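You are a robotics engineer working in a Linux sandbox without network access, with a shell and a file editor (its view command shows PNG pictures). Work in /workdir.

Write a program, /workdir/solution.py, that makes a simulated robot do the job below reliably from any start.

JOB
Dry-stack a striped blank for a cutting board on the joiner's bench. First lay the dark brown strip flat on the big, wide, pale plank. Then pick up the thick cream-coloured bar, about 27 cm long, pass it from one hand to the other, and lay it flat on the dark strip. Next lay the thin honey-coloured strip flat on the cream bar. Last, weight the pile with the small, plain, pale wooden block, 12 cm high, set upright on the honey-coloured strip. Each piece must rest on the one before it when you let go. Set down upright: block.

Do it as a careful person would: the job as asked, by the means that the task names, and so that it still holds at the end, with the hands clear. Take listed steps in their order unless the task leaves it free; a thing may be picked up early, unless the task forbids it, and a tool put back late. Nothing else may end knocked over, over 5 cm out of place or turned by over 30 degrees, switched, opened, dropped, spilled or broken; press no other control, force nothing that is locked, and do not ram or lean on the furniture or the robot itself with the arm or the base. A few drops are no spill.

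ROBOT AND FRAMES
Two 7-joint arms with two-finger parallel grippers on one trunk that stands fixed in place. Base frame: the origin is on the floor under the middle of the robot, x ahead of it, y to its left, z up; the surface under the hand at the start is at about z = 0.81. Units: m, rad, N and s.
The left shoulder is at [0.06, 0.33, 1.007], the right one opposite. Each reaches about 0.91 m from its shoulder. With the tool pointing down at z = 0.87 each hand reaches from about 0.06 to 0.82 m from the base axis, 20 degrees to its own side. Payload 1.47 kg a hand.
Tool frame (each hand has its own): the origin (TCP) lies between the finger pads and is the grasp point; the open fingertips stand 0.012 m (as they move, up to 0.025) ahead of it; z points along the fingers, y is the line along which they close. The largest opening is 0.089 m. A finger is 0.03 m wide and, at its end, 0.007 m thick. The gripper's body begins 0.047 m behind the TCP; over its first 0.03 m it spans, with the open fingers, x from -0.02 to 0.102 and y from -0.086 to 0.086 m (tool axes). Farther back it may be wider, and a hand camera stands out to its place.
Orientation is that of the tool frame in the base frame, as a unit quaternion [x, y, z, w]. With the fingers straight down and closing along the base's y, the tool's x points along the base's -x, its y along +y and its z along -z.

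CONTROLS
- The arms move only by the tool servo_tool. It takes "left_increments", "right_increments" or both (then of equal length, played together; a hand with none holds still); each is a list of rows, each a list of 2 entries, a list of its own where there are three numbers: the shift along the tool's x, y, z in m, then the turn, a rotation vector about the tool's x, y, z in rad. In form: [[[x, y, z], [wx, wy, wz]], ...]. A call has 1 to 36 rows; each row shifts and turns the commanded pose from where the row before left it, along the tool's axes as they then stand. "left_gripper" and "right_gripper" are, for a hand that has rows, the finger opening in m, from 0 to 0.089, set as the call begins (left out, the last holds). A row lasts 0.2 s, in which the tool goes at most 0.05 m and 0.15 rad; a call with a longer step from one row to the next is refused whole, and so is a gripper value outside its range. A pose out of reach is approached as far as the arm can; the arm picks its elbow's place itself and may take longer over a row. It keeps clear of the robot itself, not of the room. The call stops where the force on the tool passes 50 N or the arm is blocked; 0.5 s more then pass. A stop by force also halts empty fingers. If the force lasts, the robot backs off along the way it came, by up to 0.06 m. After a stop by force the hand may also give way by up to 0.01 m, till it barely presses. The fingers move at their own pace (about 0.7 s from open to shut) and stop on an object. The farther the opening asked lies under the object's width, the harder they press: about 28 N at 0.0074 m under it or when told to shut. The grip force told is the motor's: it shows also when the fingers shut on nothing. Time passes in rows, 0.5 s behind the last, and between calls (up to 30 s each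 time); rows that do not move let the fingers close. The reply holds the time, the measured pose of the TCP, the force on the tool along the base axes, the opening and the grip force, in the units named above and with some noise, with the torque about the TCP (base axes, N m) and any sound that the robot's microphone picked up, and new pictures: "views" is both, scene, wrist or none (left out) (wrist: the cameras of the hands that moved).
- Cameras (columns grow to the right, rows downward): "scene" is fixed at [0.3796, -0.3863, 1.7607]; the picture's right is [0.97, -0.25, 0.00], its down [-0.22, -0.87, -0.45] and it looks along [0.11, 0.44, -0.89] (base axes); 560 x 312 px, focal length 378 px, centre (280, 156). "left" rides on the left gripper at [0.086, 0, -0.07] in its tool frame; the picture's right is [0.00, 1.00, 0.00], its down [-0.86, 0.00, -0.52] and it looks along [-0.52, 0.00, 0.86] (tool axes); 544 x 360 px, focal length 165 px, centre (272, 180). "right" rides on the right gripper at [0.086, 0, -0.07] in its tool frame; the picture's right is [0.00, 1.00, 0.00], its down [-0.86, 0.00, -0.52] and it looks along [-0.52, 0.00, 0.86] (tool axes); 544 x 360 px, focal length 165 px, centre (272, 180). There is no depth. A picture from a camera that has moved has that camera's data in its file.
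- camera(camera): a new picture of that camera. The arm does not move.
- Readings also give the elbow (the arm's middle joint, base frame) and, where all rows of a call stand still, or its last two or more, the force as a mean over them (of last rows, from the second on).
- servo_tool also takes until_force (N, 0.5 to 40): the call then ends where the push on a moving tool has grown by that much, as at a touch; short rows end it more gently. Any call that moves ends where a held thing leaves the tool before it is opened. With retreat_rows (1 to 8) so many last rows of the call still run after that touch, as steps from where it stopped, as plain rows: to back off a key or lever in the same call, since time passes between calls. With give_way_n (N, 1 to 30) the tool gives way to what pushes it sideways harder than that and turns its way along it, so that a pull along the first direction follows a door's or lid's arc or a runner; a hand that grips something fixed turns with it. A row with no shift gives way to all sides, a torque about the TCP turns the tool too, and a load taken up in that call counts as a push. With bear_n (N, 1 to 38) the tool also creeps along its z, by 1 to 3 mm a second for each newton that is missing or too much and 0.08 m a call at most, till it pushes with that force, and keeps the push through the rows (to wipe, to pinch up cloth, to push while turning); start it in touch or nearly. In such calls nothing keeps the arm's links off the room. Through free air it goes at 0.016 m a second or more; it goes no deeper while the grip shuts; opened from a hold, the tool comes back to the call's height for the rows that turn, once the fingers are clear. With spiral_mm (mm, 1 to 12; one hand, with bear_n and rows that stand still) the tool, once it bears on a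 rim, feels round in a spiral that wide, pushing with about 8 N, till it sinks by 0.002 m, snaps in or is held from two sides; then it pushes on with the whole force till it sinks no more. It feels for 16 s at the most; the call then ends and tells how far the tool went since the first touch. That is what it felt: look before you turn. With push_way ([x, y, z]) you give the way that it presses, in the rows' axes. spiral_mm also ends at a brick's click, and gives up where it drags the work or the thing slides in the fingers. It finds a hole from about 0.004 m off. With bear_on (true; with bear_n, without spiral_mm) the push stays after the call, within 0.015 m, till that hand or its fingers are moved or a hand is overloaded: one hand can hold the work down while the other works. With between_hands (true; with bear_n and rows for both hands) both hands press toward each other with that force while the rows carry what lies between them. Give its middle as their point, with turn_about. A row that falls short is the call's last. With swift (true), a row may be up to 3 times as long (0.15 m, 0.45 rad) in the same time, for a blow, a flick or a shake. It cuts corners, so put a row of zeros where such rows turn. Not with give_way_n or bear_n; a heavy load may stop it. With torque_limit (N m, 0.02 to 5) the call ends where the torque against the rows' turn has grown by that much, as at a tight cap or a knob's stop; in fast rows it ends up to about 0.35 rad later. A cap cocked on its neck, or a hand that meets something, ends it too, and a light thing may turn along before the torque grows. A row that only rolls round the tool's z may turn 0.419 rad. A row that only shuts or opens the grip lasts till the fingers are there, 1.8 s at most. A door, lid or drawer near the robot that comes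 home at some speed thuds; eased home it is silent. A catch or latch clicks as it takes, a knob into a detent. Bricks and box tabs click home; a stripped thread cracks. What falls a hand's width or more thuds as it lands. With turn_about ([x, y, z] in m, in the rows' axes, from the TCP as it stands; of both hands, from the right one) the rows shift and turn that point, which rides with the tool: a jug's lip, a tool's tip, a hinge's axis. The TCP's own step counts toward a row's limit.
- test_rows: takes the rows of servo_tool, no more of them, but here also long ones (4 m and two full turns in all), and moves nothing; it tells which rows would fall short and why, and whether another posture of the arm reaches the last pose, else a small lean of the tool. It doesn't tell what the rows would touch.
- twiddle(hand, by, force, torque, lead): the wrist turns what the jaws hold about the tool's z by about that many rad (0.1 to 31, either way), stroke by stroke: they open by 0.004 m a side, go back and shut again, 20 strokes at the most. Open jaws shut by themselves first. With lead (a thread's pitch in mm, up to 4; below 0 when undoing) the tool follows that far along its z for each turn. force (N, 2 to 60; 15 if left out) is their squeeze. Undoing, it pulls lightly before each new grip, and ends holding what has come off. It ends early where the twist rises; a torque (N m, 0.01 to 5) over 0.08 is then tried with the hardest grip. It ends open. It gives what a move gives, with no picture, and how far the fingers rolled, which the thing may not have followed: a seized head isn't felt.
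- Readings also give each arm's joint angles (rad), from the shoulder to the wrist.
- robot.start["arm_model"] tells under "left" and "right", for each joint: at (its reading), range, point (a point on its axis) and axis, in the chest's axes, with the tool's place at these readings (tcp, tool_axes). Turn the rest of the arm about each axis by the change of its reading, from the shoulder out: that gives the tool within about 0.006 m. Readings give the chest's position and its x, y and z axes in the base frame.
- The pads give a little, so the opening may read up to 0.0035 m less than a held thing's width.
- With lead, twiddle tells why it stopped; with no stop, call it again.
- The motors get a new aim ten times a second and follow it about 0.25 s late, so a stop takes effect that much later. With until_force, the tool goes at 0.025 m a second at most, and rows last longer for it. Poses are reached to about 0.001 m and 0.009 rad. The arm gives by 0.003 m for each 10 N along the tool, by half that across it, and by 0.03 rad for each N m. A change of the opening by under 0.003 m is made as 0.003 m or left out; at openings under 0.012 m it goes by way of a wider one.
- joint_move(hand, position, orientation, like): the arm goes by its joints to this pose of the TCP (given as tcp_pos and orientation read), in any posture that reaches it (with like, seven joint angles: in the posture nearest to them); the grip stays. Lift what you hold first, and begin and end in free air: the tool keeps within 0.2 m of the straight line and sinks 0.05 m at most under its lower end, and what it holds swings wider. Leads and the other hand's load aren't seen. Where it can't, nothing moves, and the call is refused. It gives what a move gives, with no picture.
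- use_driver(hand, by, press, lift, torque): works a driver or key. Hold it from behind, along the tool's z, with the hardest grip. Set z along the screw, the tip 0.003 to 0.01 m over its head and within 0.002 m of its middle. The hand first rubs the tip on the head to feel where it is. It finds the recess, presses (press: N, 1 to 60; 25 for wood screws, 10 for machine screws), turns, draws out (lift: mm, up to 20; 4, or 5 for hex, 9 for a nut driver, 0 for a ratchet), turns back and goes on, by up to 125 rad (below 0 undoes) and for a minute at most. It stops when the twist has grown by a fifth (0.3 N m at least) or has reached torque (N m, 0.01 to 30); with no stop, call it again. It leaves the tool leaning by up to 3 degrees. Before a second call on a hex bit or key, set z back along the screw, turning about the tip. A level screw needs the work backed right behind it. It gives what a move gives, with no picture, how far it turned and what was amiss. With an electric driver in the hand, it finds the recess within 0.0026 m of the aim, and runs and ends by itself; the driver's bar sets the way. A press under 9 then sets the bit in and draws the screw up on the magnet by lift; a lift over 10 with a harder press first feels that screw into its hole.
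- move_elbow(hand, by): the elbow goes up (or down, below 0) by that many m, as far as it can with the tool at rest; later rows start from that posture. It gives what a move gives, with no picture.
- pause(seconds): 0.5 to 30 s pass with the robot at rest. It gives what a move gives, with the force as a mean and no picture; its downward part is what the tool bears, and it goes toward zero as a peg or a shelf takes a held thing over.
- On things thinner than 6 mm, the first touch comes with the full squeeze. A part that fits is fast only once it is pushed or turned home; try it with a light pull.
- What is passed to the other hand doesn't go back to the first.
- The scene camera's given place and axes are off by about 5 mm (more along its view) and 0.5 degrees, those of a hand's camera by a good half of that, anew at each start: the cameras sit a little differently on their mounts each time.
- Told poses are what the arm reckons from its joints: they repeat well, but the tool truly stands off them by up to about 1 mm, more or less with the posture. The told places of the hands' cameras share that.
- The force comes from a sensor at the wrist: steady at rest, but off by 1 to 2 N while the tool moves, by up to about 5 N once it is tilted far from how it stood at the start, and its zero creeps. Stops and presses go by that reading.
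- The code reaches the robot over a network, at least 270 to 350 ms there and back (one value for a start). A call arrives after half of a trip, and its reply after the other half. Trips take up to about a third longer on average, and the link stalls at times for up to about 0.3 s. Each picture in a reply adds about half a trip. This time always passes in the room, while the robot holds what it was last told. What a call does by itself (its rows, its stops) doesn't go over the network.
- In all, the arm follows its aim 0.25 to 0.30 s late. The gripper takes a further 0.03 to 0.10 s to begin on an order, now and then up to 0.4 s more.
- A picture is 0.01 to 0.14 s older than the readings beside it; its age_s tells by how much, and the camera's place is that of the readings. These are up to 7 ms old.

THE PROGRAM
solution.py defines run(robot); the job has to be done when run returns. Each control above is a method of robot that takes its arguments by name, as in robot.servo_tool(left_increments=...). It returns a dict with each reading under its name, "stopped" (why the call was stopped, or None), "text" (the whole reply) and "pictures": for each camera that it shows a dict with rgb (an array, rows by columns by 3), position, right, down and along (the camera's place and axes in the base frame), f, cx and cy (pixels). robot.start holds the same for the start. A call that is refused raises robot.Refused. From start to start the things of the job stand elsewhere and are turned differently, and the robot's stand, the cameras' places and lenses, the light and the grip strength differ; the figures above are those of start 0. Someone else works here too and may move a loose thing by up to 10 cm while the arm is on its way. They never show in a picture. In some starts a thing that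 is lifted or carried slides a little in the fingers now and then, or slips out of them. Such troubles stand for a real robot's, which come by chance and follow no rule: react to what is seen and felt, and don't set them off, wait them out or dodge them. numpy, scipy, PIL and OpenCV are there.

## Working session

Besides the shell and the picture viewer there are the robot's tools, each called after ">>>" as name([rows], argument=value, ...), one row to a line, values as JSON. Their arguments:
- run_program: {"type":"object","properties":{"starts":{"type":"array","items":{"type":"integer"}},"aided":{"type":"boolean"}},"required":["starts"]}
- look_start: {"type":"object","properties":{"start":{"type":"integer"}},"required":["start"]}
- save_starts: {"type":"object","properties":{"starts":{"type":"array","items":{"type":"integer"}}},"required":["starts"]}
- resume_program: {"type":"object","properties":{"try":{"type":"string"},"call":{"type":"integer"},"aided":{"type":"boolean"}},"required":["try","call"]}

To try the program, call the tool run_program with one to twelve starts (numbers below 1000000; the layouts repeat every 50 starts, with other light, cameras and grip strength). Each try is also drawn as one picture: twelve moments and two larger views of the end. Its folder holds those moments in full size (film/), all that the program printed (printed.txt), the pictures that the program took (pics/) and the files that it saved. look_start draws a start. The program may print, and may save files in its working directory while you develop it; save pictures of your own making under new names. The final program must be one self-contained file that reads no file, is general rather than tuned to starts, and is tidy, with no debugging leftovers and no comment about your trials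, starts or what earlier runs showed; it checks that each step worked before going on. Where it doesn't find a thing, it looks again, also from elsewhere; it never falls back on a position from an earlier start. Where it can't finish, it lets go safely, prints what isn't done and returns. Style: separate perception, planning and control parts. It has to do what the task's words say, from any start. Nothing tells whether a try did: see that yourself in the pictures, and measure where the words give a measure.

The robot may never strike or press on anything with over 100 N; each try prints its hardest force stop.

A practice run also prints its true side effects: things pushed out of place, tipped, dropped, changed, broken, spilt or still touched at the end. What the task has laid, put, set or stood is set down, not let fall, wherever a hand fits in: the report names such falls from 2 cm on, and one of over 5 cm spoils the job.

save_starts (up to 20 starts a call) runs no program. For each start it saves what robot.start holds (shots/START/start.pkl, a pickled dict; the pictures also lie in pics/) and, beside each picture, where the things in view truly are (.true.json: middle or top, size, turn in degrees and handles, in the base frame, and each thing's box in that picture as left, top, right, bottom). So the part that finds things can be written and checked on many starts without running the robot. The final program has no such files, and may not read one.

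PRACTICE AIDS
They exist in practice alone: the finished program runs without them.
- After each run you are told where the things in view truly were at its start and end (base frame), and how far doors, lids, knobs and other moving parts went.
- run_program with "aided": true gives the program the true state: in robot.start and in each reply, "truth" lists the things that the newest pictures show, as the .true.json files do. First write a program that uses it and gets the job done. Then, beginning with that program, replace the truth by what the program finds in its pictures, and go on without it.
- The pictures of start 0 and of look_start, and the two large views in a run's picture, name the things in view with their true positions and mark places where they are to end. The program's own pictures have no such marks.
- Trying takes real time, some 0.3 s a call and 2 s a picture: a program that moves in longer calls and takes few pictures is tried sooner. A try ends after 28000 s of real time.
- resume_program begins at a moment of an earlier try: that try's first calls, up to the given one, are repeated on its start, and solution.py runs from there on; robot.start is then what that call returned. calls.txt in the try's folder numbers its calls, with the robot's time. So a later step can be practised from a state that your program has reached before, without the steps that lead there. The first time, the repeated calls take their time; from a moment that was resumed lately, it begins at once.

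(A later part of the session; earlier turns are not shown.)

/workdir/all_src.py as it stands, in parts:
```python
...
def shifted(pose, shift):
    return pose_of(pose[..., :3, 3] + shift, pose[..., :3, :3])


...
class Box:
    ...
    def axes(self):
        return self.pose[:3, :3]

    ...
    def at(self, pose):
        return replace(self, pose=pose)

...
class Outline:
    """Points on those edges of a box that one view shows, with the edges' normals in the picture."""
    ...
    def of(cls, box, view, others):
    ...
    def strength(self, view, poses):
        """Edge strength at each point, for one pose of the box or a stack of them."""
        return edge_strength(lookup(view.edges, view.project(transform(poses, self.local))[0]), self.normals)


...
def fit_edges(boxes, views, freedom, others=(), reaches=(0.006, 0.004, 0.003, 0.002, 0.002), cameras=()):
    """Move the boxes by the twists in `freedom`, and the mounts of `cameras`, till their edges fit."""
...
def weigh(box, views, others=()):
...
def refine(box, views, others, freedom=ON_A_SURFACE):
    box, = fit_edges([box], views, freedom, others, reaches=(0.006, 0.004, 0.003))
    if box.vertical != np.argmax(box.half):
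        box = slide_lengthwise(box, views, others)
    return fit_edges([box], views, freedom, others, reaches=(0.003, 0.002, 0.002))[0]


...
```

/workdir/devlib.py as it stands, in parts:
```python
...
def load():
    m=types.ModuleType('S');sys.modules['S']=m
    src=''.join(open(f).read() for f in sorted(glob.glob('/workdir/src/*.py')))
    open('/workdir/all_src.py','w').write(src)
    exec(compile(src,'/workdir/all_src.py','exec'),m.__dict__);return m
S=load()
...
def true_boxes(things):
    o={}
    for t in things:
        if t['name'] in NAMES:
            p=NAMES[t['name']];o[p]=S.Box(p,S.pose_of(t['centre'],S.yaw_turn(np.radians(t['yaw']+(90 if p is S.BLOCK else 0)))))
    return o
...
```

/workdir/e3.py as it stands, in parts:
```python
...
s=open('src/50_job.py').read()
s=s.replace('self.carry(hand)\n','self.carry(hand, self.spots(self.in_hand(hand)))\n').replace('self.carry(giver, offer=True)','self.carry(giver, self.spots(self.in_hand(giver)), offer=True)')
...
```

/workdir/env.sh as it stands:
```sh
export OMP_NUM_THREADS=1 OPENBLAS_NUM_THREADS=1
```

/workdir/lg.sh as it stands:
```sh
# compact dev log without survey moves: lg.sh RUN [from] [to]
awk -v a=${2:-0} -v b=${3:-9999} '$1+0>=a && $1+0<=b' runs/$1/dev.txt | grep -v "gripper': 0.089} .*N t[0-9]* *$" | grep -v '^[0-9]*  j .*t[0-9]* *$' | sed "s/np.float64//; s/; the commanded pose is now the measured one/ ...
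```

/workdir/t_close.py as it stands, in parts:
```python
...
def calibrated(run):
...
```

```bash
cd /workdir && sh lg.sh 014_start8 28 75; grep -h TRUTH runs/*/dev.txt | head -0; for r in runs/01[0-4]*; do grep -B3 TRUTH $r/dev.txt | grep -A1 -B1 "TRUTH" | grep -v FAULT | awk -v r=$r '/TRUTH/{print r,prev,"||",$0}{prev=$0}' | cut -c1-260; done | head -50
```

```text
28 find_pieces err(-0.3 -1.8 0.0 | 0.6) e0.63 t0.96 s0.91 =0.63; err(-0.3 0.8 0.0 | -0.1) tilt 0.0/0 e0.48 t0.83 s1.00 =0.48; err(1.6 0.5 0.0 | 0.0) tilt 0.0/0 e0.54 t0.92 s1.00 =0.54; err(-
28 bench_front 0.288 [0.1s]
28 plan_pick dark strip right 2.3 w50+34 off+50 lean12 camU [1.9s]
28 plan_pick dark strip left 2.3 None [1.0s]
29 . r 11 [ 0.453 -0.126 0.955] F [ 0. -0.2 0.3] op 0.0888 0N t83 
30 relocate dark strip 1v moved 1.4 err(-1.7 0.9 0.0 | -0.0) e0.52 t0.84 s0.73 =0.52 [0.0s]
31 . r 1 {g: 0.084} [ 0.454 -0.126 0.955] F [ 0.1 -0.2 0. ] op 0.0840 0N t85 
32 . r 8 [ 0.467 -0.127 0.892] F [-0.2 0.2 0.2] op 0.0840 0N t87 
33 nudge dark strip moved 0.2 err(-1.8 1.1 0.0 | -0.1) e0.54 t0.63 s0.68 =0.50 [0.0s]
34 TRUTH dark strip [0.43, -0.128, 0.817] 0.0 -> [0.439, -0.13, 0.817] 0.0 0
34 . r 3 [ 0.468 -0.127 0.886] F [-0.2 -0.4 -0.3] op 0.0840 0N t89 
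35 TRUTH dark strip [0.439, -0.13, 0.817] 0.0 -> [0.49, -0.144, 0.817] 1.0 0
35 . r 15 {'until_force': 5.0} [ 0.478 -0.128 0.838] F [ 0.2 0. -0.1] op 0.0840 0N t93 
36 TRUTH dark strip [0.49, -0.144, 0.817] 1.0 -> [0.491, -0.128, 0.817] 0.0 0
36 . r 1 {g: 0.035} [ 0.478 -0.127 0.839] F [-0.8 -0.2 2.6] op 0.0500 28N t95 
37 . r 7 [ 0.478 -0.128 0.865] F [ 0.1 0.4 -1.4] op 0.0500 28N t97 
38 check_grip right err(-62.8 1.5 -1.7 | -0.4) tilt 0.5/0 e0.47 t0.47 s0.46 =0.35 [0.0s]
38 plan_put 0.8 [0.3s]
39 . r 19 [0.445 0.131 0.89 ] F [-0.1 -0.5 -1.4] op 0.0500 28N t103 
41 check_grip right err(0.7 63.2 0.2 | 0.2) tilt 1.9/2 e0.38 t0.60 s0.55 =0.34 [0.1s]
41 nudge plank moved 2.3 err(-0.9 -0.5 0.0 | 0.3) e0.62 t0.96 s0.58 =0.62 [0.0s]
42 . r 9 [0.364 0.131 0.884] F [ 0. -0.2 -1.4] op 0.0500 27N t106 
43 check_grip right err(0.7 63.5 -2.5 | 0.4) tilt 0.3/0 e0.48 t0.61 s0.45 =0.41 [0.0s]
44 . r 3 [0.364 0.132 0.884] F [ 0. -0.3 -1. ] op 0.0500 28N t108 
45 . r 27 {'until_force': 5.0} [0.364 0.132 0.864] F [-0.2 -0.9 0.1] op 0.0500 28N t113 stopped in row 21 (right hand): TOUCH; the commanded pose now lies on the row's line, as far along as 
46 . r 1 {g: 0.084} [0.364 0.132 0.864] F [ 0.2 -0.1 -0.1] op 0.0844 0N t115 
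47 . r 13 [0.365 0.162 0.98 ] F [0. 0. 0.] op 0.0844 0N t118 
52 relocate plank 3v moved 0.8 err(-1.2 0.2 0.0 | 0.3) e0.65 t0.93 s0.92 =0.65 [0.1s]
52 relocate dark strip 3v moved 2.8 err(0.7 65.0 0.0 | 0.8) e0.49 t0.82 s0.73 =0.49 [0.0s]
52 ## The dark strip is laid.
52 plan_pick cream bar right 1.8 w60+29 off+35 lean24 camU [1.5s]
52 plan_pick cream bar left 1.8 None [0.8s]
53 . r 24 [ 0.354 -0.303 1.088] F [-0.2 -0.1 -0.1] op 0.0888 0N t134 
54 . r 24 [ 0.349 -0.238 0.947] F [-0.2 0. 0.1] op 0.0888 0N t140 
55 relocate cream bar 1v moved 1.5 err(0.1 0.5 0.0 | -0.1) e0.57 t0.84 s1.00 =0.57 [0.0s]
57 . r 8 [ 0.374 -0.239 0.888] F [0.5 0.6 0.3] op 0.0888 0N t144 
58 nudge cream bar moved 0.3 err(0.3 0.6 0.0 | -0.1) e0.57 t0.78 s1.00 =0.57 [0.0s]
59 . r 3 [ 0.376 -0.24 0.883] F [0.5 0.6 0.2] op 0.0888 0N t146 
60 . r 15 {'until_force': 5.0} [ 0.397 -0.241 0.838] F [ 0.1 0.6 -0.4] op 0.0888 0N t150 
61 . r 1 {g: 0.045} [ 0.396 -0.241 0.838] F [-0.6 0.7 1.1] op 0.0600 28N t152 
62 . r 7 [ 0.397 -0.241 0.864] F [ 0.8 0.1 -2.7] op 0.0600 28N t154 
63 check_grip right err(0.2 1.4 -1.3 | -0.1) tilt 0.4/0 e0.45 t0.64 s0.80 =0.43 [0.0s]
63 plan_put 0.6 [0.5s]
64 . r 23 [0.445 0.148 0.903] F [ 0.3 0.1 -2.2] op 0.0600 28N t160 
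66 check_grip right err(-0.4 1.2 -0.4 | 0.0) tilt 0.4/0 e0.58 t0.72 s0.80 =0.58 [0.0s]
66 plan_pick cream bar left 1.5 w60+29 off-20 lean52 camT [1.3s]
67 . l 11 [0.445 0.297 0.976] F [ 0.1 1.3 -0.3] op 0.0888 0N t166 
69 check_grip right err(-0.6 1.2 0.4 | 0.0) tilt 0.6/0 e0.53 t0.69 s0.81 =0.53 [0.1s]
71 . l 8 [0.446 0.246 0.937] F [0.1 1. 0. ] op 0.0888 0N t170 
73 check_grip right err(-0.7 1.1 0.2 | 0.1) tilt 0.8/0 e0.52 t0.66 s0.84 =0.50 [0.0s]
74 . l 3 [0.444 0.242 0.932] F [ 0.1 1.2 -0.1] op 0.0888 0N t173 
75 . l 15 {'until_force': 5.0} [0.444 0.203 0.901] F [ 0.3 1.2 -0.3] op 0.0888 0N t177 
runs/011_start10 52 plan_pick cream bar left 2.5 None [1.2s] || 53 TRUTH cream bar [0.391, -0.26, 0.821] 0.0 -> [0.397, -0.26, 0.821] 0.0 0
runs/011_start10 53  . r 20  [ 0.452 -0.261  0.892] F [-0.3  0.1 -0.4] op 0.0887 0N t146   || 54 TRUTH cream bar [0.397, -0.26, 0.821] 0.0 -> [0.437, -0.257, 0.821] 0.0 0
runs/011_start10 54 ## Setback: the cream bar is not where it was. || 55 TRUTH cream bar [0.437, -0.257, 0.821] 0.0 -> [0.474, -0.255, 0.821] -1.0 0
runs/012_start38 98  . r 3 {'bear_n': 10.0, 'push_way': [-0.8183831871634641, -0.0005042410272110276, 0.5746726935475157]} [ 0.733 -0.216  0.851] F [-3.6 -1.3  9.8] op 0.0204 1N t247   || 99 TRUTH honey strip [0.739, -0.226, 0.817] 92.0 -> [0.692, -0.142, 0.81
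runs/013_start11 56  . r 1 {'right_gripper': 0.089} [ 0.347 -0.204  0.948] F [0.2 0.1 0. ] op 0.0889 0N t149   || 57 TRUTH cream bar [0.43, -0.204, 0.821] 0.0 -> [0.449, -0.143, 0.821] 0.0 0
runs/013_start11 57  . r 8  [ 0.372 -0.204  0.887] F [ 0.4 -0.2 -0.2] op 0.0889 0N t152   || 58 TRUTH cream bar [0.449, -0.143, 0.821] 0.0 -> [0.453, -0.129, 0.821] -1.0 0
runs/013_start11 345 nudged honey strip moved 0.9 err(-0.8 0.4 0.0 | -0.2) tilt 0.0/0 e0.67 t0.50 s0.30 =0.43 [0.0s] || 346 TRUTH cream bar [0.407, 0.181, 0.855] 89.0 -> [0.397, 0.181, 0.855] 88.0 0
runs/013_start11 347 check_grip right err(-20.8 4.0 49.2 | 0.7) tilt 8.7/21 e0.23 t0.50 s0.47 =0.18 [0.1s] || 348 TRUTH dark strip [0.406, 0.18, 0.837] -91.0 -> [0.391, 0.18, 0.837] -92.0 0
runs/013_start11 348 TRUTH dark strip [0.406, 0.18, 0.837] -91.0 -> [0.391, 0.18, 0.837] -92.0 0 || 348 TRUTH cream bar [0.397, 0.181, 0.855] 88.0 -> [0.379, 0.181, 0.855] 88.0 0
runs/013_start11 349  . r 27 {'until_force': 5.0} [0.392 0.177 0.962] F [ 1.  -0.1 -0.2] op 0.0700 28N t858 stopped in row 17 (right hand): the force on the tool changed by as much as was asked; the commanded pose now lies on the row's line, as far along as th
runs/013_start4 208  . l 20 {'until_force': 5.0} [0.557 0.151 0.919] F [-0.2  0.1 -1.1] op 0.0400 28N t510 stopped in row 20 (left hand): the force on the tool changed by as much as was asked; the commanded pose now lies on the row's line, as far along as the 
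runs/013_start4 209  . l 1 {'left_gripper': 0.061} [0.557 0.151 0.92 ] F [ 0.1 -0.2  0.8] op 0.0605 0N t511   || 210 TRUTH block [0.553, 0.157, 0.878] -157.0 -> [0.596, 0.192, 0.83] -173.0 90
runs/013_start5 31  . r 1 {'right_gripper': 0.084} [ 0.507 -0.058  0.955] F [0. 0. 0.] op 0.0839 0N t89   || 32 TRUTH dark strip [0.48, -0.057, 0.817] 0.0 -> [0.479, -0.063, 0.817] 0.0 0
runs/013_start5 32  . r 8  [ 0.491 -0.058  0.892] F [ 0.3  0.1 -0.2] op 0.0839 0N t92   || 33 TRUTH dark strip [0.479, -0.063, 0.817] 0.0 -> [0.474, -0.087, 0.817] 2.0 0
runs/013_start5 190  . r 3 {'bear_n': 10.0, 'push_way': [0.2582170981213778, -0.0023570241919845247, 0.9660840412069404]} [ 0.481 -0.091  0.852] F [-4.3 -3.4 13.3] op 0.0205 2N t456   || 191 TRUTH dark strip [0.474, -0.087, 0.817] 2.0 -> [0.498, -0.072, 0.817]
runs/013_start5 380  . l 3 {'bear_n': 10.0, 'push_way': [0.2643490914324206, 0.0006456216657038938, 0.9644268458683211]} [0.526 0.239 0.881] F [-4.   1.1 11.7] op 0.0209 1N t923   || 381 TRUTH cream bar [0.517, 0.235, 0.841] 85.0 -> [0.519, 0.138, 0.841] 81.0 
runs/013_start8 210  . l 1 {'left_gripper': 0.089} [0.59  0.111 0.945] F [0.  0.  0.7] op 0.0888 0N t517   || 211 TRUTH block [0.636, 0.093, 0.83] -28.0 -> [0.573, 0.141, 0.83] -59.0 90
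runs/013_start8 265  . l 27 {'until_force': 5.0} [0.335 0.184 0.964] F [0.3 1.2 0.5] op 0.0700 28N t639 stopped in row 20 (left hand): the force on the tool changed by as much as was asked; the commanded pose now lies on the row's line, as far along as the too
runs/013_start8 266  . l 1 {'left_gripper': 0.089} [0.335 0.184 0.964] F [0.1 1.2 0.4] op 0.0884 0N t640   || 267 TRUTH block [0.329, 0.18, 0.939] 89.0 -> [0.213, 0.52, 0.036] 39.0 90
runs/014_start1 173 ## Setback: injected slip. || 174 TRUTH block [0.665, 0.103, 0.879] 9.0 -> [0.659, 0.139, 0.87] 9.0 0
runs/014_start13 31  . r 1 {'right_gripper': 0.063} [ 0.39  -0.159  0.954] F [ 0.1 -0.2  0.2] op 0.0628 0N t86   || 32 TRUTH dark strip [0.389, -0.16, 0.817] 0.0 -> [0.44, -0.151, 0.817] 0.0 0
runs/014_start13 32  . r 8  [ 0.389 -0.159  0.89 ] F [ 0.1 -0.2  0.6] op 0.0628 0N t89   || 33 TRUTH dark strip [0.44, -0.151, 0.817] 0.0 -> [0.459, -0.148, 0.817] 0.0 0
runs/014_start13 33 nudge dark strip moved 1.2 err(-70.0 -10.3 0.0 | -0.4) tilt 0.0/0 e0.05 t0.46 s0.84 =0.04 [0.0s] || 34 TRUTH dark strip [0.459, -0.148, 0.817] 0.0 -> [0.467, -0.146, 0.817] 1.0 0
runs/014_start17 182  . l 6  [0.449 0.18  1.019] F [-0.2  1.4 -1.2] op 0.0399 24N t436   || 183 TRUTH honey strip [0.37, 0.188, 0.873] -97.0 -> [0.363, 0.187, 0.873] -99.0 0
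runs/014_start8 33 nudge dark strip moved 0.2 err(-1.8 1.1 0.0 | -0.1) tilt 0.0/0 e0.54 t0.63 s0.68 =0.50 [0.0s] || 34 TRUTH dark strip [0.43, -0.128, 0.817] 0.0 -> [0.439, -0.13, 0.817] 0.0 0
runs/014_start8 34  . r 3  [ 0.468 -0.127  0.886] F [-0.2 -0.4 -0.3] op 0.0840 0N t89   || 35 TRUTH dark strip [0.439, -0.13, 0.817] 0.0 -> [0.49, -0.144, 0.817] 1.0 0
runs/014_start8 35  . r 15 {'until_force': 5.0} [ 0.478 -0.128  0.838] F [ 0.2  0.  -0.1] op 0.0840 0N t93   || 36 TRUTH dark strip [0.49, -0.144, 0.817] 1.0 -> [0.491, -0.128, 0.817] 0.0 0grep: runs/010_start14/dev.txt: No such file or directory
```

```bash
cd /workdir && . ./env.sh && cat > t_len.py <<'E'
"""Post-lay checks with the belief displaced lengthwise."""
from t_close import *
import re,time
rng=np.random.default_rng(0)
def slide(box,views,others,reach):
    shifts=np.arange(-reach,reach+1e-4,0.001);k=np.argmax(box.half)
    poses=S.shifted(box.pose,shifts[:,None]*box.axes[:,k]);total=-np.abs(shifts)
    for view in views:
        o=S.Outline.of(box,view,others);total+=o.strength(view,poses)[:,o.follows!=k].sum(axis=1)
    return box.at(poses[np.argmax(total)])
for run in sys.argv[1:]:
    L,V,cams=calibrated(run)
    for line in open(f'runs/{run}/dev.txt'):
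        m=re.match(r'(\d+) relocate (dark strip|cream bar|honey strip) ([13])v',line)
        if not m: continue
        i,n=int(m[1]),int(m[3]);p={x.name:x for x in S.PILE}[m[2]]
        vs=[V[k]() for k in sorted(V) if k<=i][-n:] if False else [V[k]() for k in [k for k in sorted(V) if k<=i][-n:]]
        tb={}
        for k in sorted(V):
            if k<=i: tb.update(true_boxes(L[k][2].get('truth') or []))
        b=tb[p];oth=[x for x in tb.values() if x is not b];o=[]
        for d in (0,rng.uniform(.035,.1),-rng.uniform(.035,.1)):
            g=b.at(S.shifted(b.pose,b.axes[:,0]*d));s=S.refine(g,vs,oth);e=S.weigh(s,vs,oth)
            w=S.refine(slide(s,vs,oth,.12),vs,oth);e2=S.weigh(w,vs,oth)
            o.append('%+4.0f: %+4.0f %.2f -> %+4.0f %.2f'%(d*1e3,(s.centre-b.centre)@b.axes[:,0]*1e3,e.score,(w.centre-b.centre)@b.axes[:,0]*1e3,e2.score))
        print(run[4:],i,p.name[:5],n,*o,sep=' | ',flush=True)
E
(python3 t_len.py 014_start8 014_start1 014_start12 012_start0 012_start2 011_start14 > v/o1.txt 2>&1 &  python3 t_len.py 014_start13 014_start15 012_start26 012_start38 011_start25 011_start30 > v/o2.txt 2>&1; wait); cat v/o1.txt v/o2.txt
```

```text
start8 | 30 | dark  | 1 |   +0:   -2 0.52 ->   -2 0.52 |  +76:  +57 0.33 -> +116 0.22 |  -53:  -41 0.43 ->   -2 0.52
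start8 | 52 | dark  | 3 |   +0:   -0 0.54 ->   -0 0.54 |  +38:  +39 0.40 ->   -0 0.54 |  -36:   -5 0.41 ->   -0 0.54
start8 | 55 | cream | 1 |   +0:   -0 0.57 ->   -0 0.57 |  +88: +117 0.44 ->   -0 0.57 |  -94:  -87 0.33 ->   -0 0.57
start8 | 94 | cream | 3 |   +0:   +1 0.51 ->   +1 0.51 |  +74:  +69 0.31 ->   +1 0.51 |  -82:  -72 0.24 ->   +1 0.51
start8 | 96 | honey | 1 |   +0:   +0 0.59 ->   +0 0.59 |  +70:  +89 0.36 ->   +0 0.59 |  -96: -123 0.21 -> -240 0.06
start8 | 140 | honey | 1 |   +0:   +2 0.61 ->   +2 0.61 |  +88: +121 0.35 -> +244 0.09 |  -35:  -26 0.44 ->   +2 0.61
start8 | 162 | honey | 3 |   +0:   +0 0.64 ->   +0 0.64 |  +91: +116 0.18 ->   +0 0.64 |  -37:  -36 0.42 ->   +0 0.64
start1 | 30 | dark  | 1 |   +0:   -3 0.47 ->  -36 0.28 |  +82: +109 0.35 ->   -3 0.48 |  -46:  -36 0.28 ->  -36 0.28
start1 | 52 | dark  | 3 |   +0:   +1 0.62 ->   +1 0.62 |  +91: +106 0.44 ->   +1 0.62 |  -70:  -68 0.26 ->   +1 0.62
start1 | 54 | cream | 1 |   +0:   +1 0.65 ->   +1 0.65 |  +54:  +37 0.38 ->   +1 0.65 |  -62:  -79 0.46 ->   +1 0.65
start1 | 98 | cream | 1 |   +0:   +8 0.33 ->   +8 0.33 |  +37:   +8 0.33 ->   +8 0.33 |  -43:  -28 0.44 ->  -28 0.44
start1 | 137 | cream | 3 |   +0:   +0 0.47 ->   +0 0.47 |  +79: +105 0.22 ->   +0 0.47 |  -77:  -43 0.27 ->   +0 0.47
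start1 | 139 | honey | 1 |   +0:   -1 0.66 ->   -1 0.66 |  +75:  +83 0.28 ->   -1 0.66 |  -60:  -51 0.53 ->   -1 0.66
start1 | 161 | honey | 3 |   +0:   -2 0.66 ->   -2 0.66 | +100: +117 0.11 ->   -2 0.66 |  -99: -123 0.35 -> -246 0.01
start12 | 30 | dark  | 1 |   +0:   -1 0.53 ->   -1 0.53 |  +80:  +95 0.34 ->   -1 0.53 |  -77:  -75 0.36 ->  +43 0.43
start12 | 52 | dark  | 3 |   +0:   +1 0.62 ->   +1 0.62 |  +80:  +57 0.49 ->   +1 0.62 |  -60:  -55 0.35 ->   +1 0.62
start12 | 55 | cream | 1 |   +0:   -1 0.63 ->   -1 0.63 |  +44:   +7 0.49 ->   -1 0.63 |  -82: -107 0.46 ->   -1 0.63
start12 | 116 | cream | 1 |   +0:   +2 0.41 ->   +2 0.41 |  +69:  +86 0.23 ->   +2 0.41 |  -55:  -63 0.41 ->   +2 0.41
start12 | 138 | cream | 3 |   +0:   -0 0.45 ->   -0 0.45 |  +67:  +41 0.20 ->   -0 0.45 |  -93: -108 0.40 ->   -0 0.45
start12 | 140 | honey | 1 |   +0:   +2 0.63 ->   +2 0.63 |  +96:  +94 0.28 ->   +2 0.63 |  -58:  -54 0.50 ->   +2 0.63
start12 | 162 | honey | 3 |   +0:   -1 0.64 ->   -1 0.64 |  +72:  +44 0.56 ->   -1 0.64 |  -56:  -32 0.49 ->  -32 0.49
start0 | 30 | dark  | 1 |   +0:   -0 0.47 ->   -0 0.47 |  +74:  +84 0.33 ->   -0 0.47 |  -57:  -68 0.34 ->   -0 0.47
start0 | 52 | dark  | 3 |   +0:   -2 0.59 ->   -2 0.59 |  +60:  +75 0.27 ->   -2 0.59 |  -93: -125 0.20 -> -134 0.20
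start0 | 54 | cream | 1 |   +0:   -0 0.58 ->   -0 0.58 |  +50:  +65 0.40 ->   -0 0.58 |  -76:  -87 0.42 ->   -0 0.58
start0 | 94 | cream | 3 |   +0:   +1 0.44 ->   +1 0.44 |  +40:  +12 0.32 ->   +1 0.44 |  -89:  -93 0.15 ->   +1 0.44
start0 | 96 | honey | 1 |   +0:   +2 0.60 ->   +2 0.60 |  +86: +117 0.20 ->   +2 0.60 |  -51:  -22 0.44 ->   +2 0.60
start0 | 118 | honey | 3 |   +0:   +1 0.58 ->   +1 0.58 |  +92:  +68 0.31 ->   +1 0.58 |  -39:  -32 0.39 ->   +1 0.58
start2 | 30 | dark  | 1 |   +0:   -0 0.55 ->   -0 0.55 |  +57:  +66 0.40 ->   -0 0.55 |  -45:  -31 0.42 ->   -0 0.55
start2 | 52 | dark  | 3 |   +0:   -0 0.60 ->   -0 0.60 |  +64:  +32 0.38 ->   -0 0.60 |  -87: -119 0.25 ->   -0 0.60
start2 | 54 | cream | 1 |   +0:   -1 0.59 ->   -1 0.59 |  +50:  +76 0.37 ->   -1 0.59 |  -38:   -8 0.45 ->   -1 0.59
start2 | 94 | cream | 3 |   +0:   +1 0.43 ->   +1 0.43 |  +61:  +29 0.27 ->   +1 0.43 |  -48:  -25 0.26 ->   +1 0.43
start2 | 96 | honey | 1 |   +0:   -1 0.62 ->   -1 0.62 |  +41:  +43 0.41 ->   -1 0.62 |  -73:  -96 0.49 ->   -1 0.62
start2 | 118 | honey | 3 |   +0:   -1 0.67 -> +115 0.21 |  +54:  +44 0.41 ->   -1 0.67 |  -79:  -50 0.38 ->  -32 0.51
start14 | 30 | dark  | 1 |   +0:   -1 0.43 ->   -1 0.43 |  +48:  +41 0.33 ->  -45 0.39 |  -96:  -69 0.22 ->   -1 0.43
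start14 | 52 | dark  | 3 |   +0:   -1 0.57 ->   -1 0.57 |  +59:  +33 0.37 ->   -1 0.57 |  -42:  -30 0.39 ->   -1 0.57
start14 | 54 | cream | 1 |   +0:   -0 0.55 ->   -0 0.55 |  +76: +106 0.44 ->   -0 0.55 |  -95: -110 0.22 ->   -0 0.55
start14 | 94 | cream | 3 |   +0:   +0 0.35 ->   +0 0.35 |  +64:  +89 0.23 ->  +89 0.23 |  -97: -121 0.19 -> -230 0.19
start14 | 96 | honey | 1 |   +0:   +2 0.56 ->   +2 0.56 |  +67:  +52 0.44 ->   +2 0.56 |  -63:  -33 0.41 ->   +2 0.56
start14 | 118 | honey | 3 |   +0:   +2 0.60 ->   +2 0.60 |  +75:  +70 0.53 ->   +2 0.60 | -100: -112 0.11 ->   +2 0.60
start13 | 30 | dark  | 1 |   +0:   +0 0.57 ->   +0 0.57 |  +76:  +96 0.22 ->   +0 0.57 |  -53:  -65 0.44 ->   +0 0.57
start13 | 68 | dark  | 1 |   +0:   +3 0.51 ->   +3 0.51 |  +38:   +7 0.46 ->   +3 0.51 |  -36:  -16 0.46 ->   +3 0.51
start13 | 90 | dark  | 3 |   +0:   +0 0.67 ->   +0 0.67 |  +88:  +76 0.46 ->   +0 0.67 |  -94:  -63 0.28 ->   +0 0.67
start13 | 92 | cream | 1 |   +0:   +2 0.57 ->   +2 0.57 |  +74:  +83 0.42 ->   +2 0.57 |  -82:  -98 0.22 ->   +2 0.57
start13 | 153 | cream | 1 |   +0:   -4 0.44 ->   -4 0.44 |  +70:  +62 0.40 ->   -4 0.44 |  -96: -112 0.22 -> -197 0.20
start13 | 181 | cream | 3 |   +0:   -7 0.37 ->   -7 0.37 |  +88:  +81 0.42 ->   -7 0.37 |  -35:   -7 0.37 ->   -7 0.37
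start13 | 183 | honey | 1 |   +0:   +3 0.54 ->   +3 0.54 |  +91: +118 0.38 ->   +3 0.54 |  -37:  -29 0.33 ->   +3 0.54
start13 | 205 | honey | 3 |   +0:   +1 0.70 ->   +1 0.70 |  +82:  +89 0.26 ->   +1 0.70 |  -46:  -20 0.47 ->   +1 0.70
start15 | 30 | dark  | 1 |   +0:   -0 0.43 ->   -0 0.43 |  +91:  +63 0.30 ->  -38 0.35 |  -70:  -58 0.24 ->   -0 0.43
start15 | 74 | dark  | 1 |   +0:   -2 0.65 ->   -2 0.65 |  +54:  +28 0.43 ->   -2 0.65 |  -62:  -45 0.52 ->   -2 0.65
start15 | 96 | dark  | 3 |   +0:   +0 0.54 ->   +0 0.54 |  +37:  +50 0.30 ->   +0 0.54 |  -43:  -42 0.47 ->   +0 0.54
start15 | 98 | cream | 1 |   +0:   +1 0.55 ->   +1 0.55 |  +79:  +78 0.35 ->   +1 0.55 |  -77:  -87 0.41 ->   +1 0.55
start15 | 138 | cream | 3 |   +0:   -0 0.46 ->   -0 0.46 |  +75:  +86 0.21 ->   -0 0.46 |  -60:  -19 0.28 ->   -0 0.46
start15 | 140 | honey | 1 |   +0:   +0 0.62 ->   +0 0.62 | +100: +119 0.20 -> +240 0.05 |  -99: -120 0.46 -> -259 0.00
start15 | 162 | honey | 3 |   +0:   +0 0.52 ->   +0 0.52 |  +80:  +66 0.39 ->   +0 0.52 |  -77:  -81 0.22 ->   +0 0.52
start26 | 30 | dark  | 1 |   +0:   -1 0.54 ->   -1 0.54 |  +80:  +75 0.40 ->   -1 0.54 |  -60:  -57 0.31 ->   -1 0.54
start26 | 73 | dark  | 1 |   +0:   -1 0.56 ->   -1 0.56 |  +44:  +32 0.51 ->   -1 0.56 |  -82:  -50 0.38 ->   -1 0.56
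start26 | 116 | dark  | 1 |   +0:   -1 0.67 ->   -1 0.67 |  +69:  +78 0.28 ->   -1 0.67 |  -55:  -40 0.54 ->   -1 0.67
start26 | 138 | dark  | 3 |   +0:   -0 0.60 ->   -0 0.60 |  +67:  +58 0.23 ->   -0 0.60 |  -93: -106 0.41 ->   -0 0.60
start26 | 141 | cream | 1 |   +0:   +2 0.66 ->   +2 0.66 |  +96: +101 0.29 ->   +2 0.66 |  -58:  -78 0.41 ->   +2 0.66
start26 | 180 | cream | 3 |   +0:   +0 0.46 ->   +0 0.46 |  +72:  +69 0.22 ->   +0 0.46 |  -56:  -77 0.25 ->   +0 0.46
start26 | 182 | honey | 1 |   +0:   +0 0.66 ->   +0 0.66 |  +74:  +90 0.25 ->   +0 0.66 |  -57:  -56 0.39 ->   +0 0.66
start26 | 205 | honey | 3 |   +0:   +1 0.61 ->   +1 0.61 |  +60:  +47 0.44 ->   +1 0.61 |  -93:  -96 0.18 ->   +1 0.61
start38 | 30 | dark  | 1 |   +0:   +1 0.52 ->   +1 0.52 |  +50:  +33 0.42 ->   +1 0.52 |  -76: -100 0.26 ->   +1 0.52
start38 | 52 | dark  | 3 |   +0:   -1 0.58 ->   -1 0.58 |  +40:   +6 0.46 ->   -1 0.58 |  -89: -124 0.17 -> -135 0.17
start38 | 54 | cream | 1 |   +0:   +0 0.63 ->   +0 0.63 |  +86:  +92 0.31 ->   +0 0.63 |  -51:  -49 0.50 ->   +0 0.63
start38 | 94 | cream | 3 |   +0:   +0 0.42 ->   +0 0.42 |  +92:  +80 0.22 ->   +0 0.42 |  -39:  -59 0.26 ->   +0 0.42
start38 | 96 | honey | 1 |   +0:   -0 0.45 -> -118 0.19 |  +57:  +76 0.12 ->   -0 0.45 |  -45:  -67 0.25 -> -118 0.19
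start38 | 134 | honey | 1 |   +0:   +0 0.59 ->   +0 0.59 |  +64:  +93 0.30 ->   +0 0.59 |  -87:  -60 0.34 ->   +0 0.59
start38 | 156 | honey | 3 |   +0:   -0 0.57 ->   -0 0.57 |  +50:  +15 0.41 ->   -0 0.57 |  -38:  -63 0.36 ->   -0 0.57
start25 | 30 | dark  | 1 |   +0:   +0 0.63 ->   +0 0.63 |  +61:  +44 0.52 ->   +0 0.63 |  -48:  -67 0.31 ->   +0 0.63
start25 | 52 | dark  | 3 |   +0:   -0 0.62 ->   -0 0.62 |  +41:  +31 0.40 ->   -0 0.62 |  -73:  -53 0.48 ->   -0 0.62
start25 | 54 | cream | 1 |   +0:   +0 0.61 ->   +0 0.61 |  +54:  +70 0.36 ->   +0 0.61 |  -79: -108 0.48 ->   +0 0.61
start25 | 94 | cream | 3 |   +0:  -25 0.34 ->  +55 0.27 |  +48:  +17 0.31 ->  -25 0.34 |  -96:  -92 0.25 ->  -25 0.34
start25 | 96 | honey | 1 |   +0:   +1 0.67 ->   +1 0.67 |  +59:  +69 0.53 ->   +1 0.67 |  -42:  -11 0.53 ->   +1 0.67
start25 | 118 | honey | 3 |   +0:   +1 0.74 ->   +1 0.74 |  +76:  +46 0.58 ->   +1 0.74 |  -95:  -94 0.18 ->   +1 0.74
start30 | 30 | dark  | 1 |   +0:   +3 0.50 ->   +3 0.50 |  +64:  +33 0.41 ->  -41 0.39 |  -97: -106 0.17 ->   +3 0.50
start30 | 52 | dark  | 3 |   +0:   -0 0.61 ->   -0 0.61 |  +67:  +82 0.32 -> +188 0.15 |  -63:  -67 0.31 ->   -0 0.61
start30 | 54 | cream | 1 |   +0:   +3 0.60 ->   +3 0.60 |  +75:  +81 0.37 ->   +3 0.60 | -100: -123 0.45 ->   +3 0.60
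start30 | 94 | cream | 3 |   +0:   +1 0.45 ->   +1 0.45 |  +97:  +89 0.24 -> +199 0.27 |  -65:  -81 0.23 ->   +1 0.45
start30 | 96 | honey | 1 |   +0:   -1 0.56 ->   -1 0.56 |  +84:  +98 0.24 ->   -1 0.56 |  -67:  -97 0.30 ->   -1 0.56
start30 | 118 | honey | 3 |   +0:   -1 0.62 ->   -1 0.62 |  +69:  +46 0.35 ->   -1 0.62 |  -86:  -63 0.30 ->   -1 0.62
```

```bash
cd /workdir && . ./env.sh && cat > t_len.py <<'E'
"""Post-lay checks with the belief displaced lengthwise."""
from t_close import *
import re,time
rng=np.random.default_rng(0)
def slide(box,views,others,reach):
    shifts=np.arange(-reach,reach+1e-4,0.001);k=np.argmax(box.half)
    poses=S.shifted(box.pose,shifts[:,None]*box.axes[:,k]);total=-np.abs(shifts)
    for view in views:
        o=S.Outline.of(box,view,others);total+=o.strength(view,poses)[:,o.follows!=k].sum(axis=1)
    return box.at(poses[np.argmax(total)])
R=[]
for run in sys.argv[2:]:
    L,V,cams=calibrated(run)
    for line in open(f'runs/{run}/dev.txt'):
        m=re.match(r'(\d+) relocate (dark strip|cream bar|honey strip|plank) (\d+)v',line)
        if not m: continue
        i,n=int(m[1]),int(m[3]);p={x.name:x for x in S.PILE}[m[2]]
        vs=[V[k]() for k in [k for k in sorted(V) if k<=i][-n:]];tb={}
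        for k in sorted(V):
            if k<=i: tb.update(true_boxes(L[k][2].get('truth') or []))
        b=tb[p];oth=[x for x in tb.values() if x is not b]
        for d in (rng.normal()*.002,rng.uniform(.01,.035)*rng.choice((-1,1)),rng.uniform(.035,.1)*rng.choice((-1,1))):
            g=b.at(S.shifted(b.pose,b.axes[:,0]*d));s,=S.fit_edges([g],vs,S.ON_A_SURFACE,oth);row=[run,i,p.name,n,d]
            for w in (s,*[S.fit_edges([slide(s,vs,oth,r)],vs,S.ON_A_SURFACE,oth,(.003,.002,.002))[0] for r in (.03,.11)]):
                row+=[(w.centre-b.centre)@b.axes[:,0],S.weigh(w,vs,oth).score]
            R.append(row)
pickle.dump(R,open(sys.argv[1],'wb'))
E
(python3 t_len.py v/r1.pkl 014_start8 014_start1 014_start12 012_start0 012_start2 011_start14 013_start4 013_start7 > v/o1.txt 2>&1 &  python3 t_len.py v/r2.pkl 014_start13 014_start15 012_start26 012_start38 011_start25 011_start30 011_start10 013_start8 > v/o2.txt 2>&1; wait); cat v/o1.txt v/o2.txt; python3 - <<'E'
import pickle,numpy as np
R=pickle.load(open('/workdir/v/r1.pkl','rb'))+pickle.load(open('/workdir/v/r2.pkl','rb'))
A=np.array([r[4:] for r in R]);plank=np.array([r[2]=='plank' for r in R]);k=np.arange(len(R))%3
for nm,sel in (('strips',~plank),('plank',plank)):
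  for name,e in [('old',A[:,3])]+[('wide x%.2f'%m,np.where(A[:,6]>m*A[:,2],A[:,5],A[:,1])) for m in (1,1.1,1.2)]+[('all3 x%.2f'%m,np.where(np.maximum(A[:,6],A[:,4])>m*A[:,2],np.where(A[:,6]>A[:,4],A[:,5],A[:,3]),A[:,1])) for m in (1,1.1,1.2)]:
    print(nm,name,*['| n%d >8:%d >25:%d'%((sel&(k==j)).sum(),(np.abs(e[sel&(k==j)])>.008).sum(),(np.abs(e[sel&(k==j)])>.025).sum()) for j in range(3)])
E
```

```text
strips old | n203 >8:3 >25:1 | n203 >8:22 >25:13 | n203 >8:196 >25:180
strips wide x1.00 | n203 >8:1 >25:0 | n203 >8:22 >25:11 | n203 >8:37 >25:28
strips wide x1.10 | n203 >8:1 >25:0 | n203 >8:27 >25:12 | n203 >8:37 >25:29
strips wide x1.20 | n203 >8:1 >25:0 | n203 >8:34 >25:14 | n203 >8:42 >25:37
strips all3 x1.00 | n203 >8:1 >25:0 | n203 >8:12 >25:5 | n203 >8:37 >25:29
strips all3 x1.10 | n203 >8:1 >25:0 | n203 >8:17 >25:8 | n203 >8:37 >25:29
strips all3 x1.20 | n203 >8:1 >25:0 | n203 >8:24 >25:10 | n203 >8:42 >25:37
plank old | n152 >8:1 >25:0 | n152 >8:8 >25:0 | n152 >8:150 >25:129
plank wide x1.00 | n152 >8:1 >25:0 | n152 >8:2 >25:0 | n152 >8:4 >25:2
plank wide x1.10 | n152 >8:1 >25:0 | n152 >8:2 >25:0 | n152 >8:5 >25:3
plank wide x1.20 | n152 >8:2 >25:0 | n152 >8:3 >25:0 | n152 >8:5 >25:3
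plank all3 x1.00 | n152 >8:1 >25:0 | n152 >8:2 >25:0 | n152 >8:4 >25:3
plank all3 x1.10 | n152 >8:1 >25:0 | n152 >8:2 >25:0 | n152 >8:5 >25:4
plank all3 x1.20 | n152 >8:2 >25:0 | n152 >8:3 >25:0 | n152 >8:5 >25:4
```

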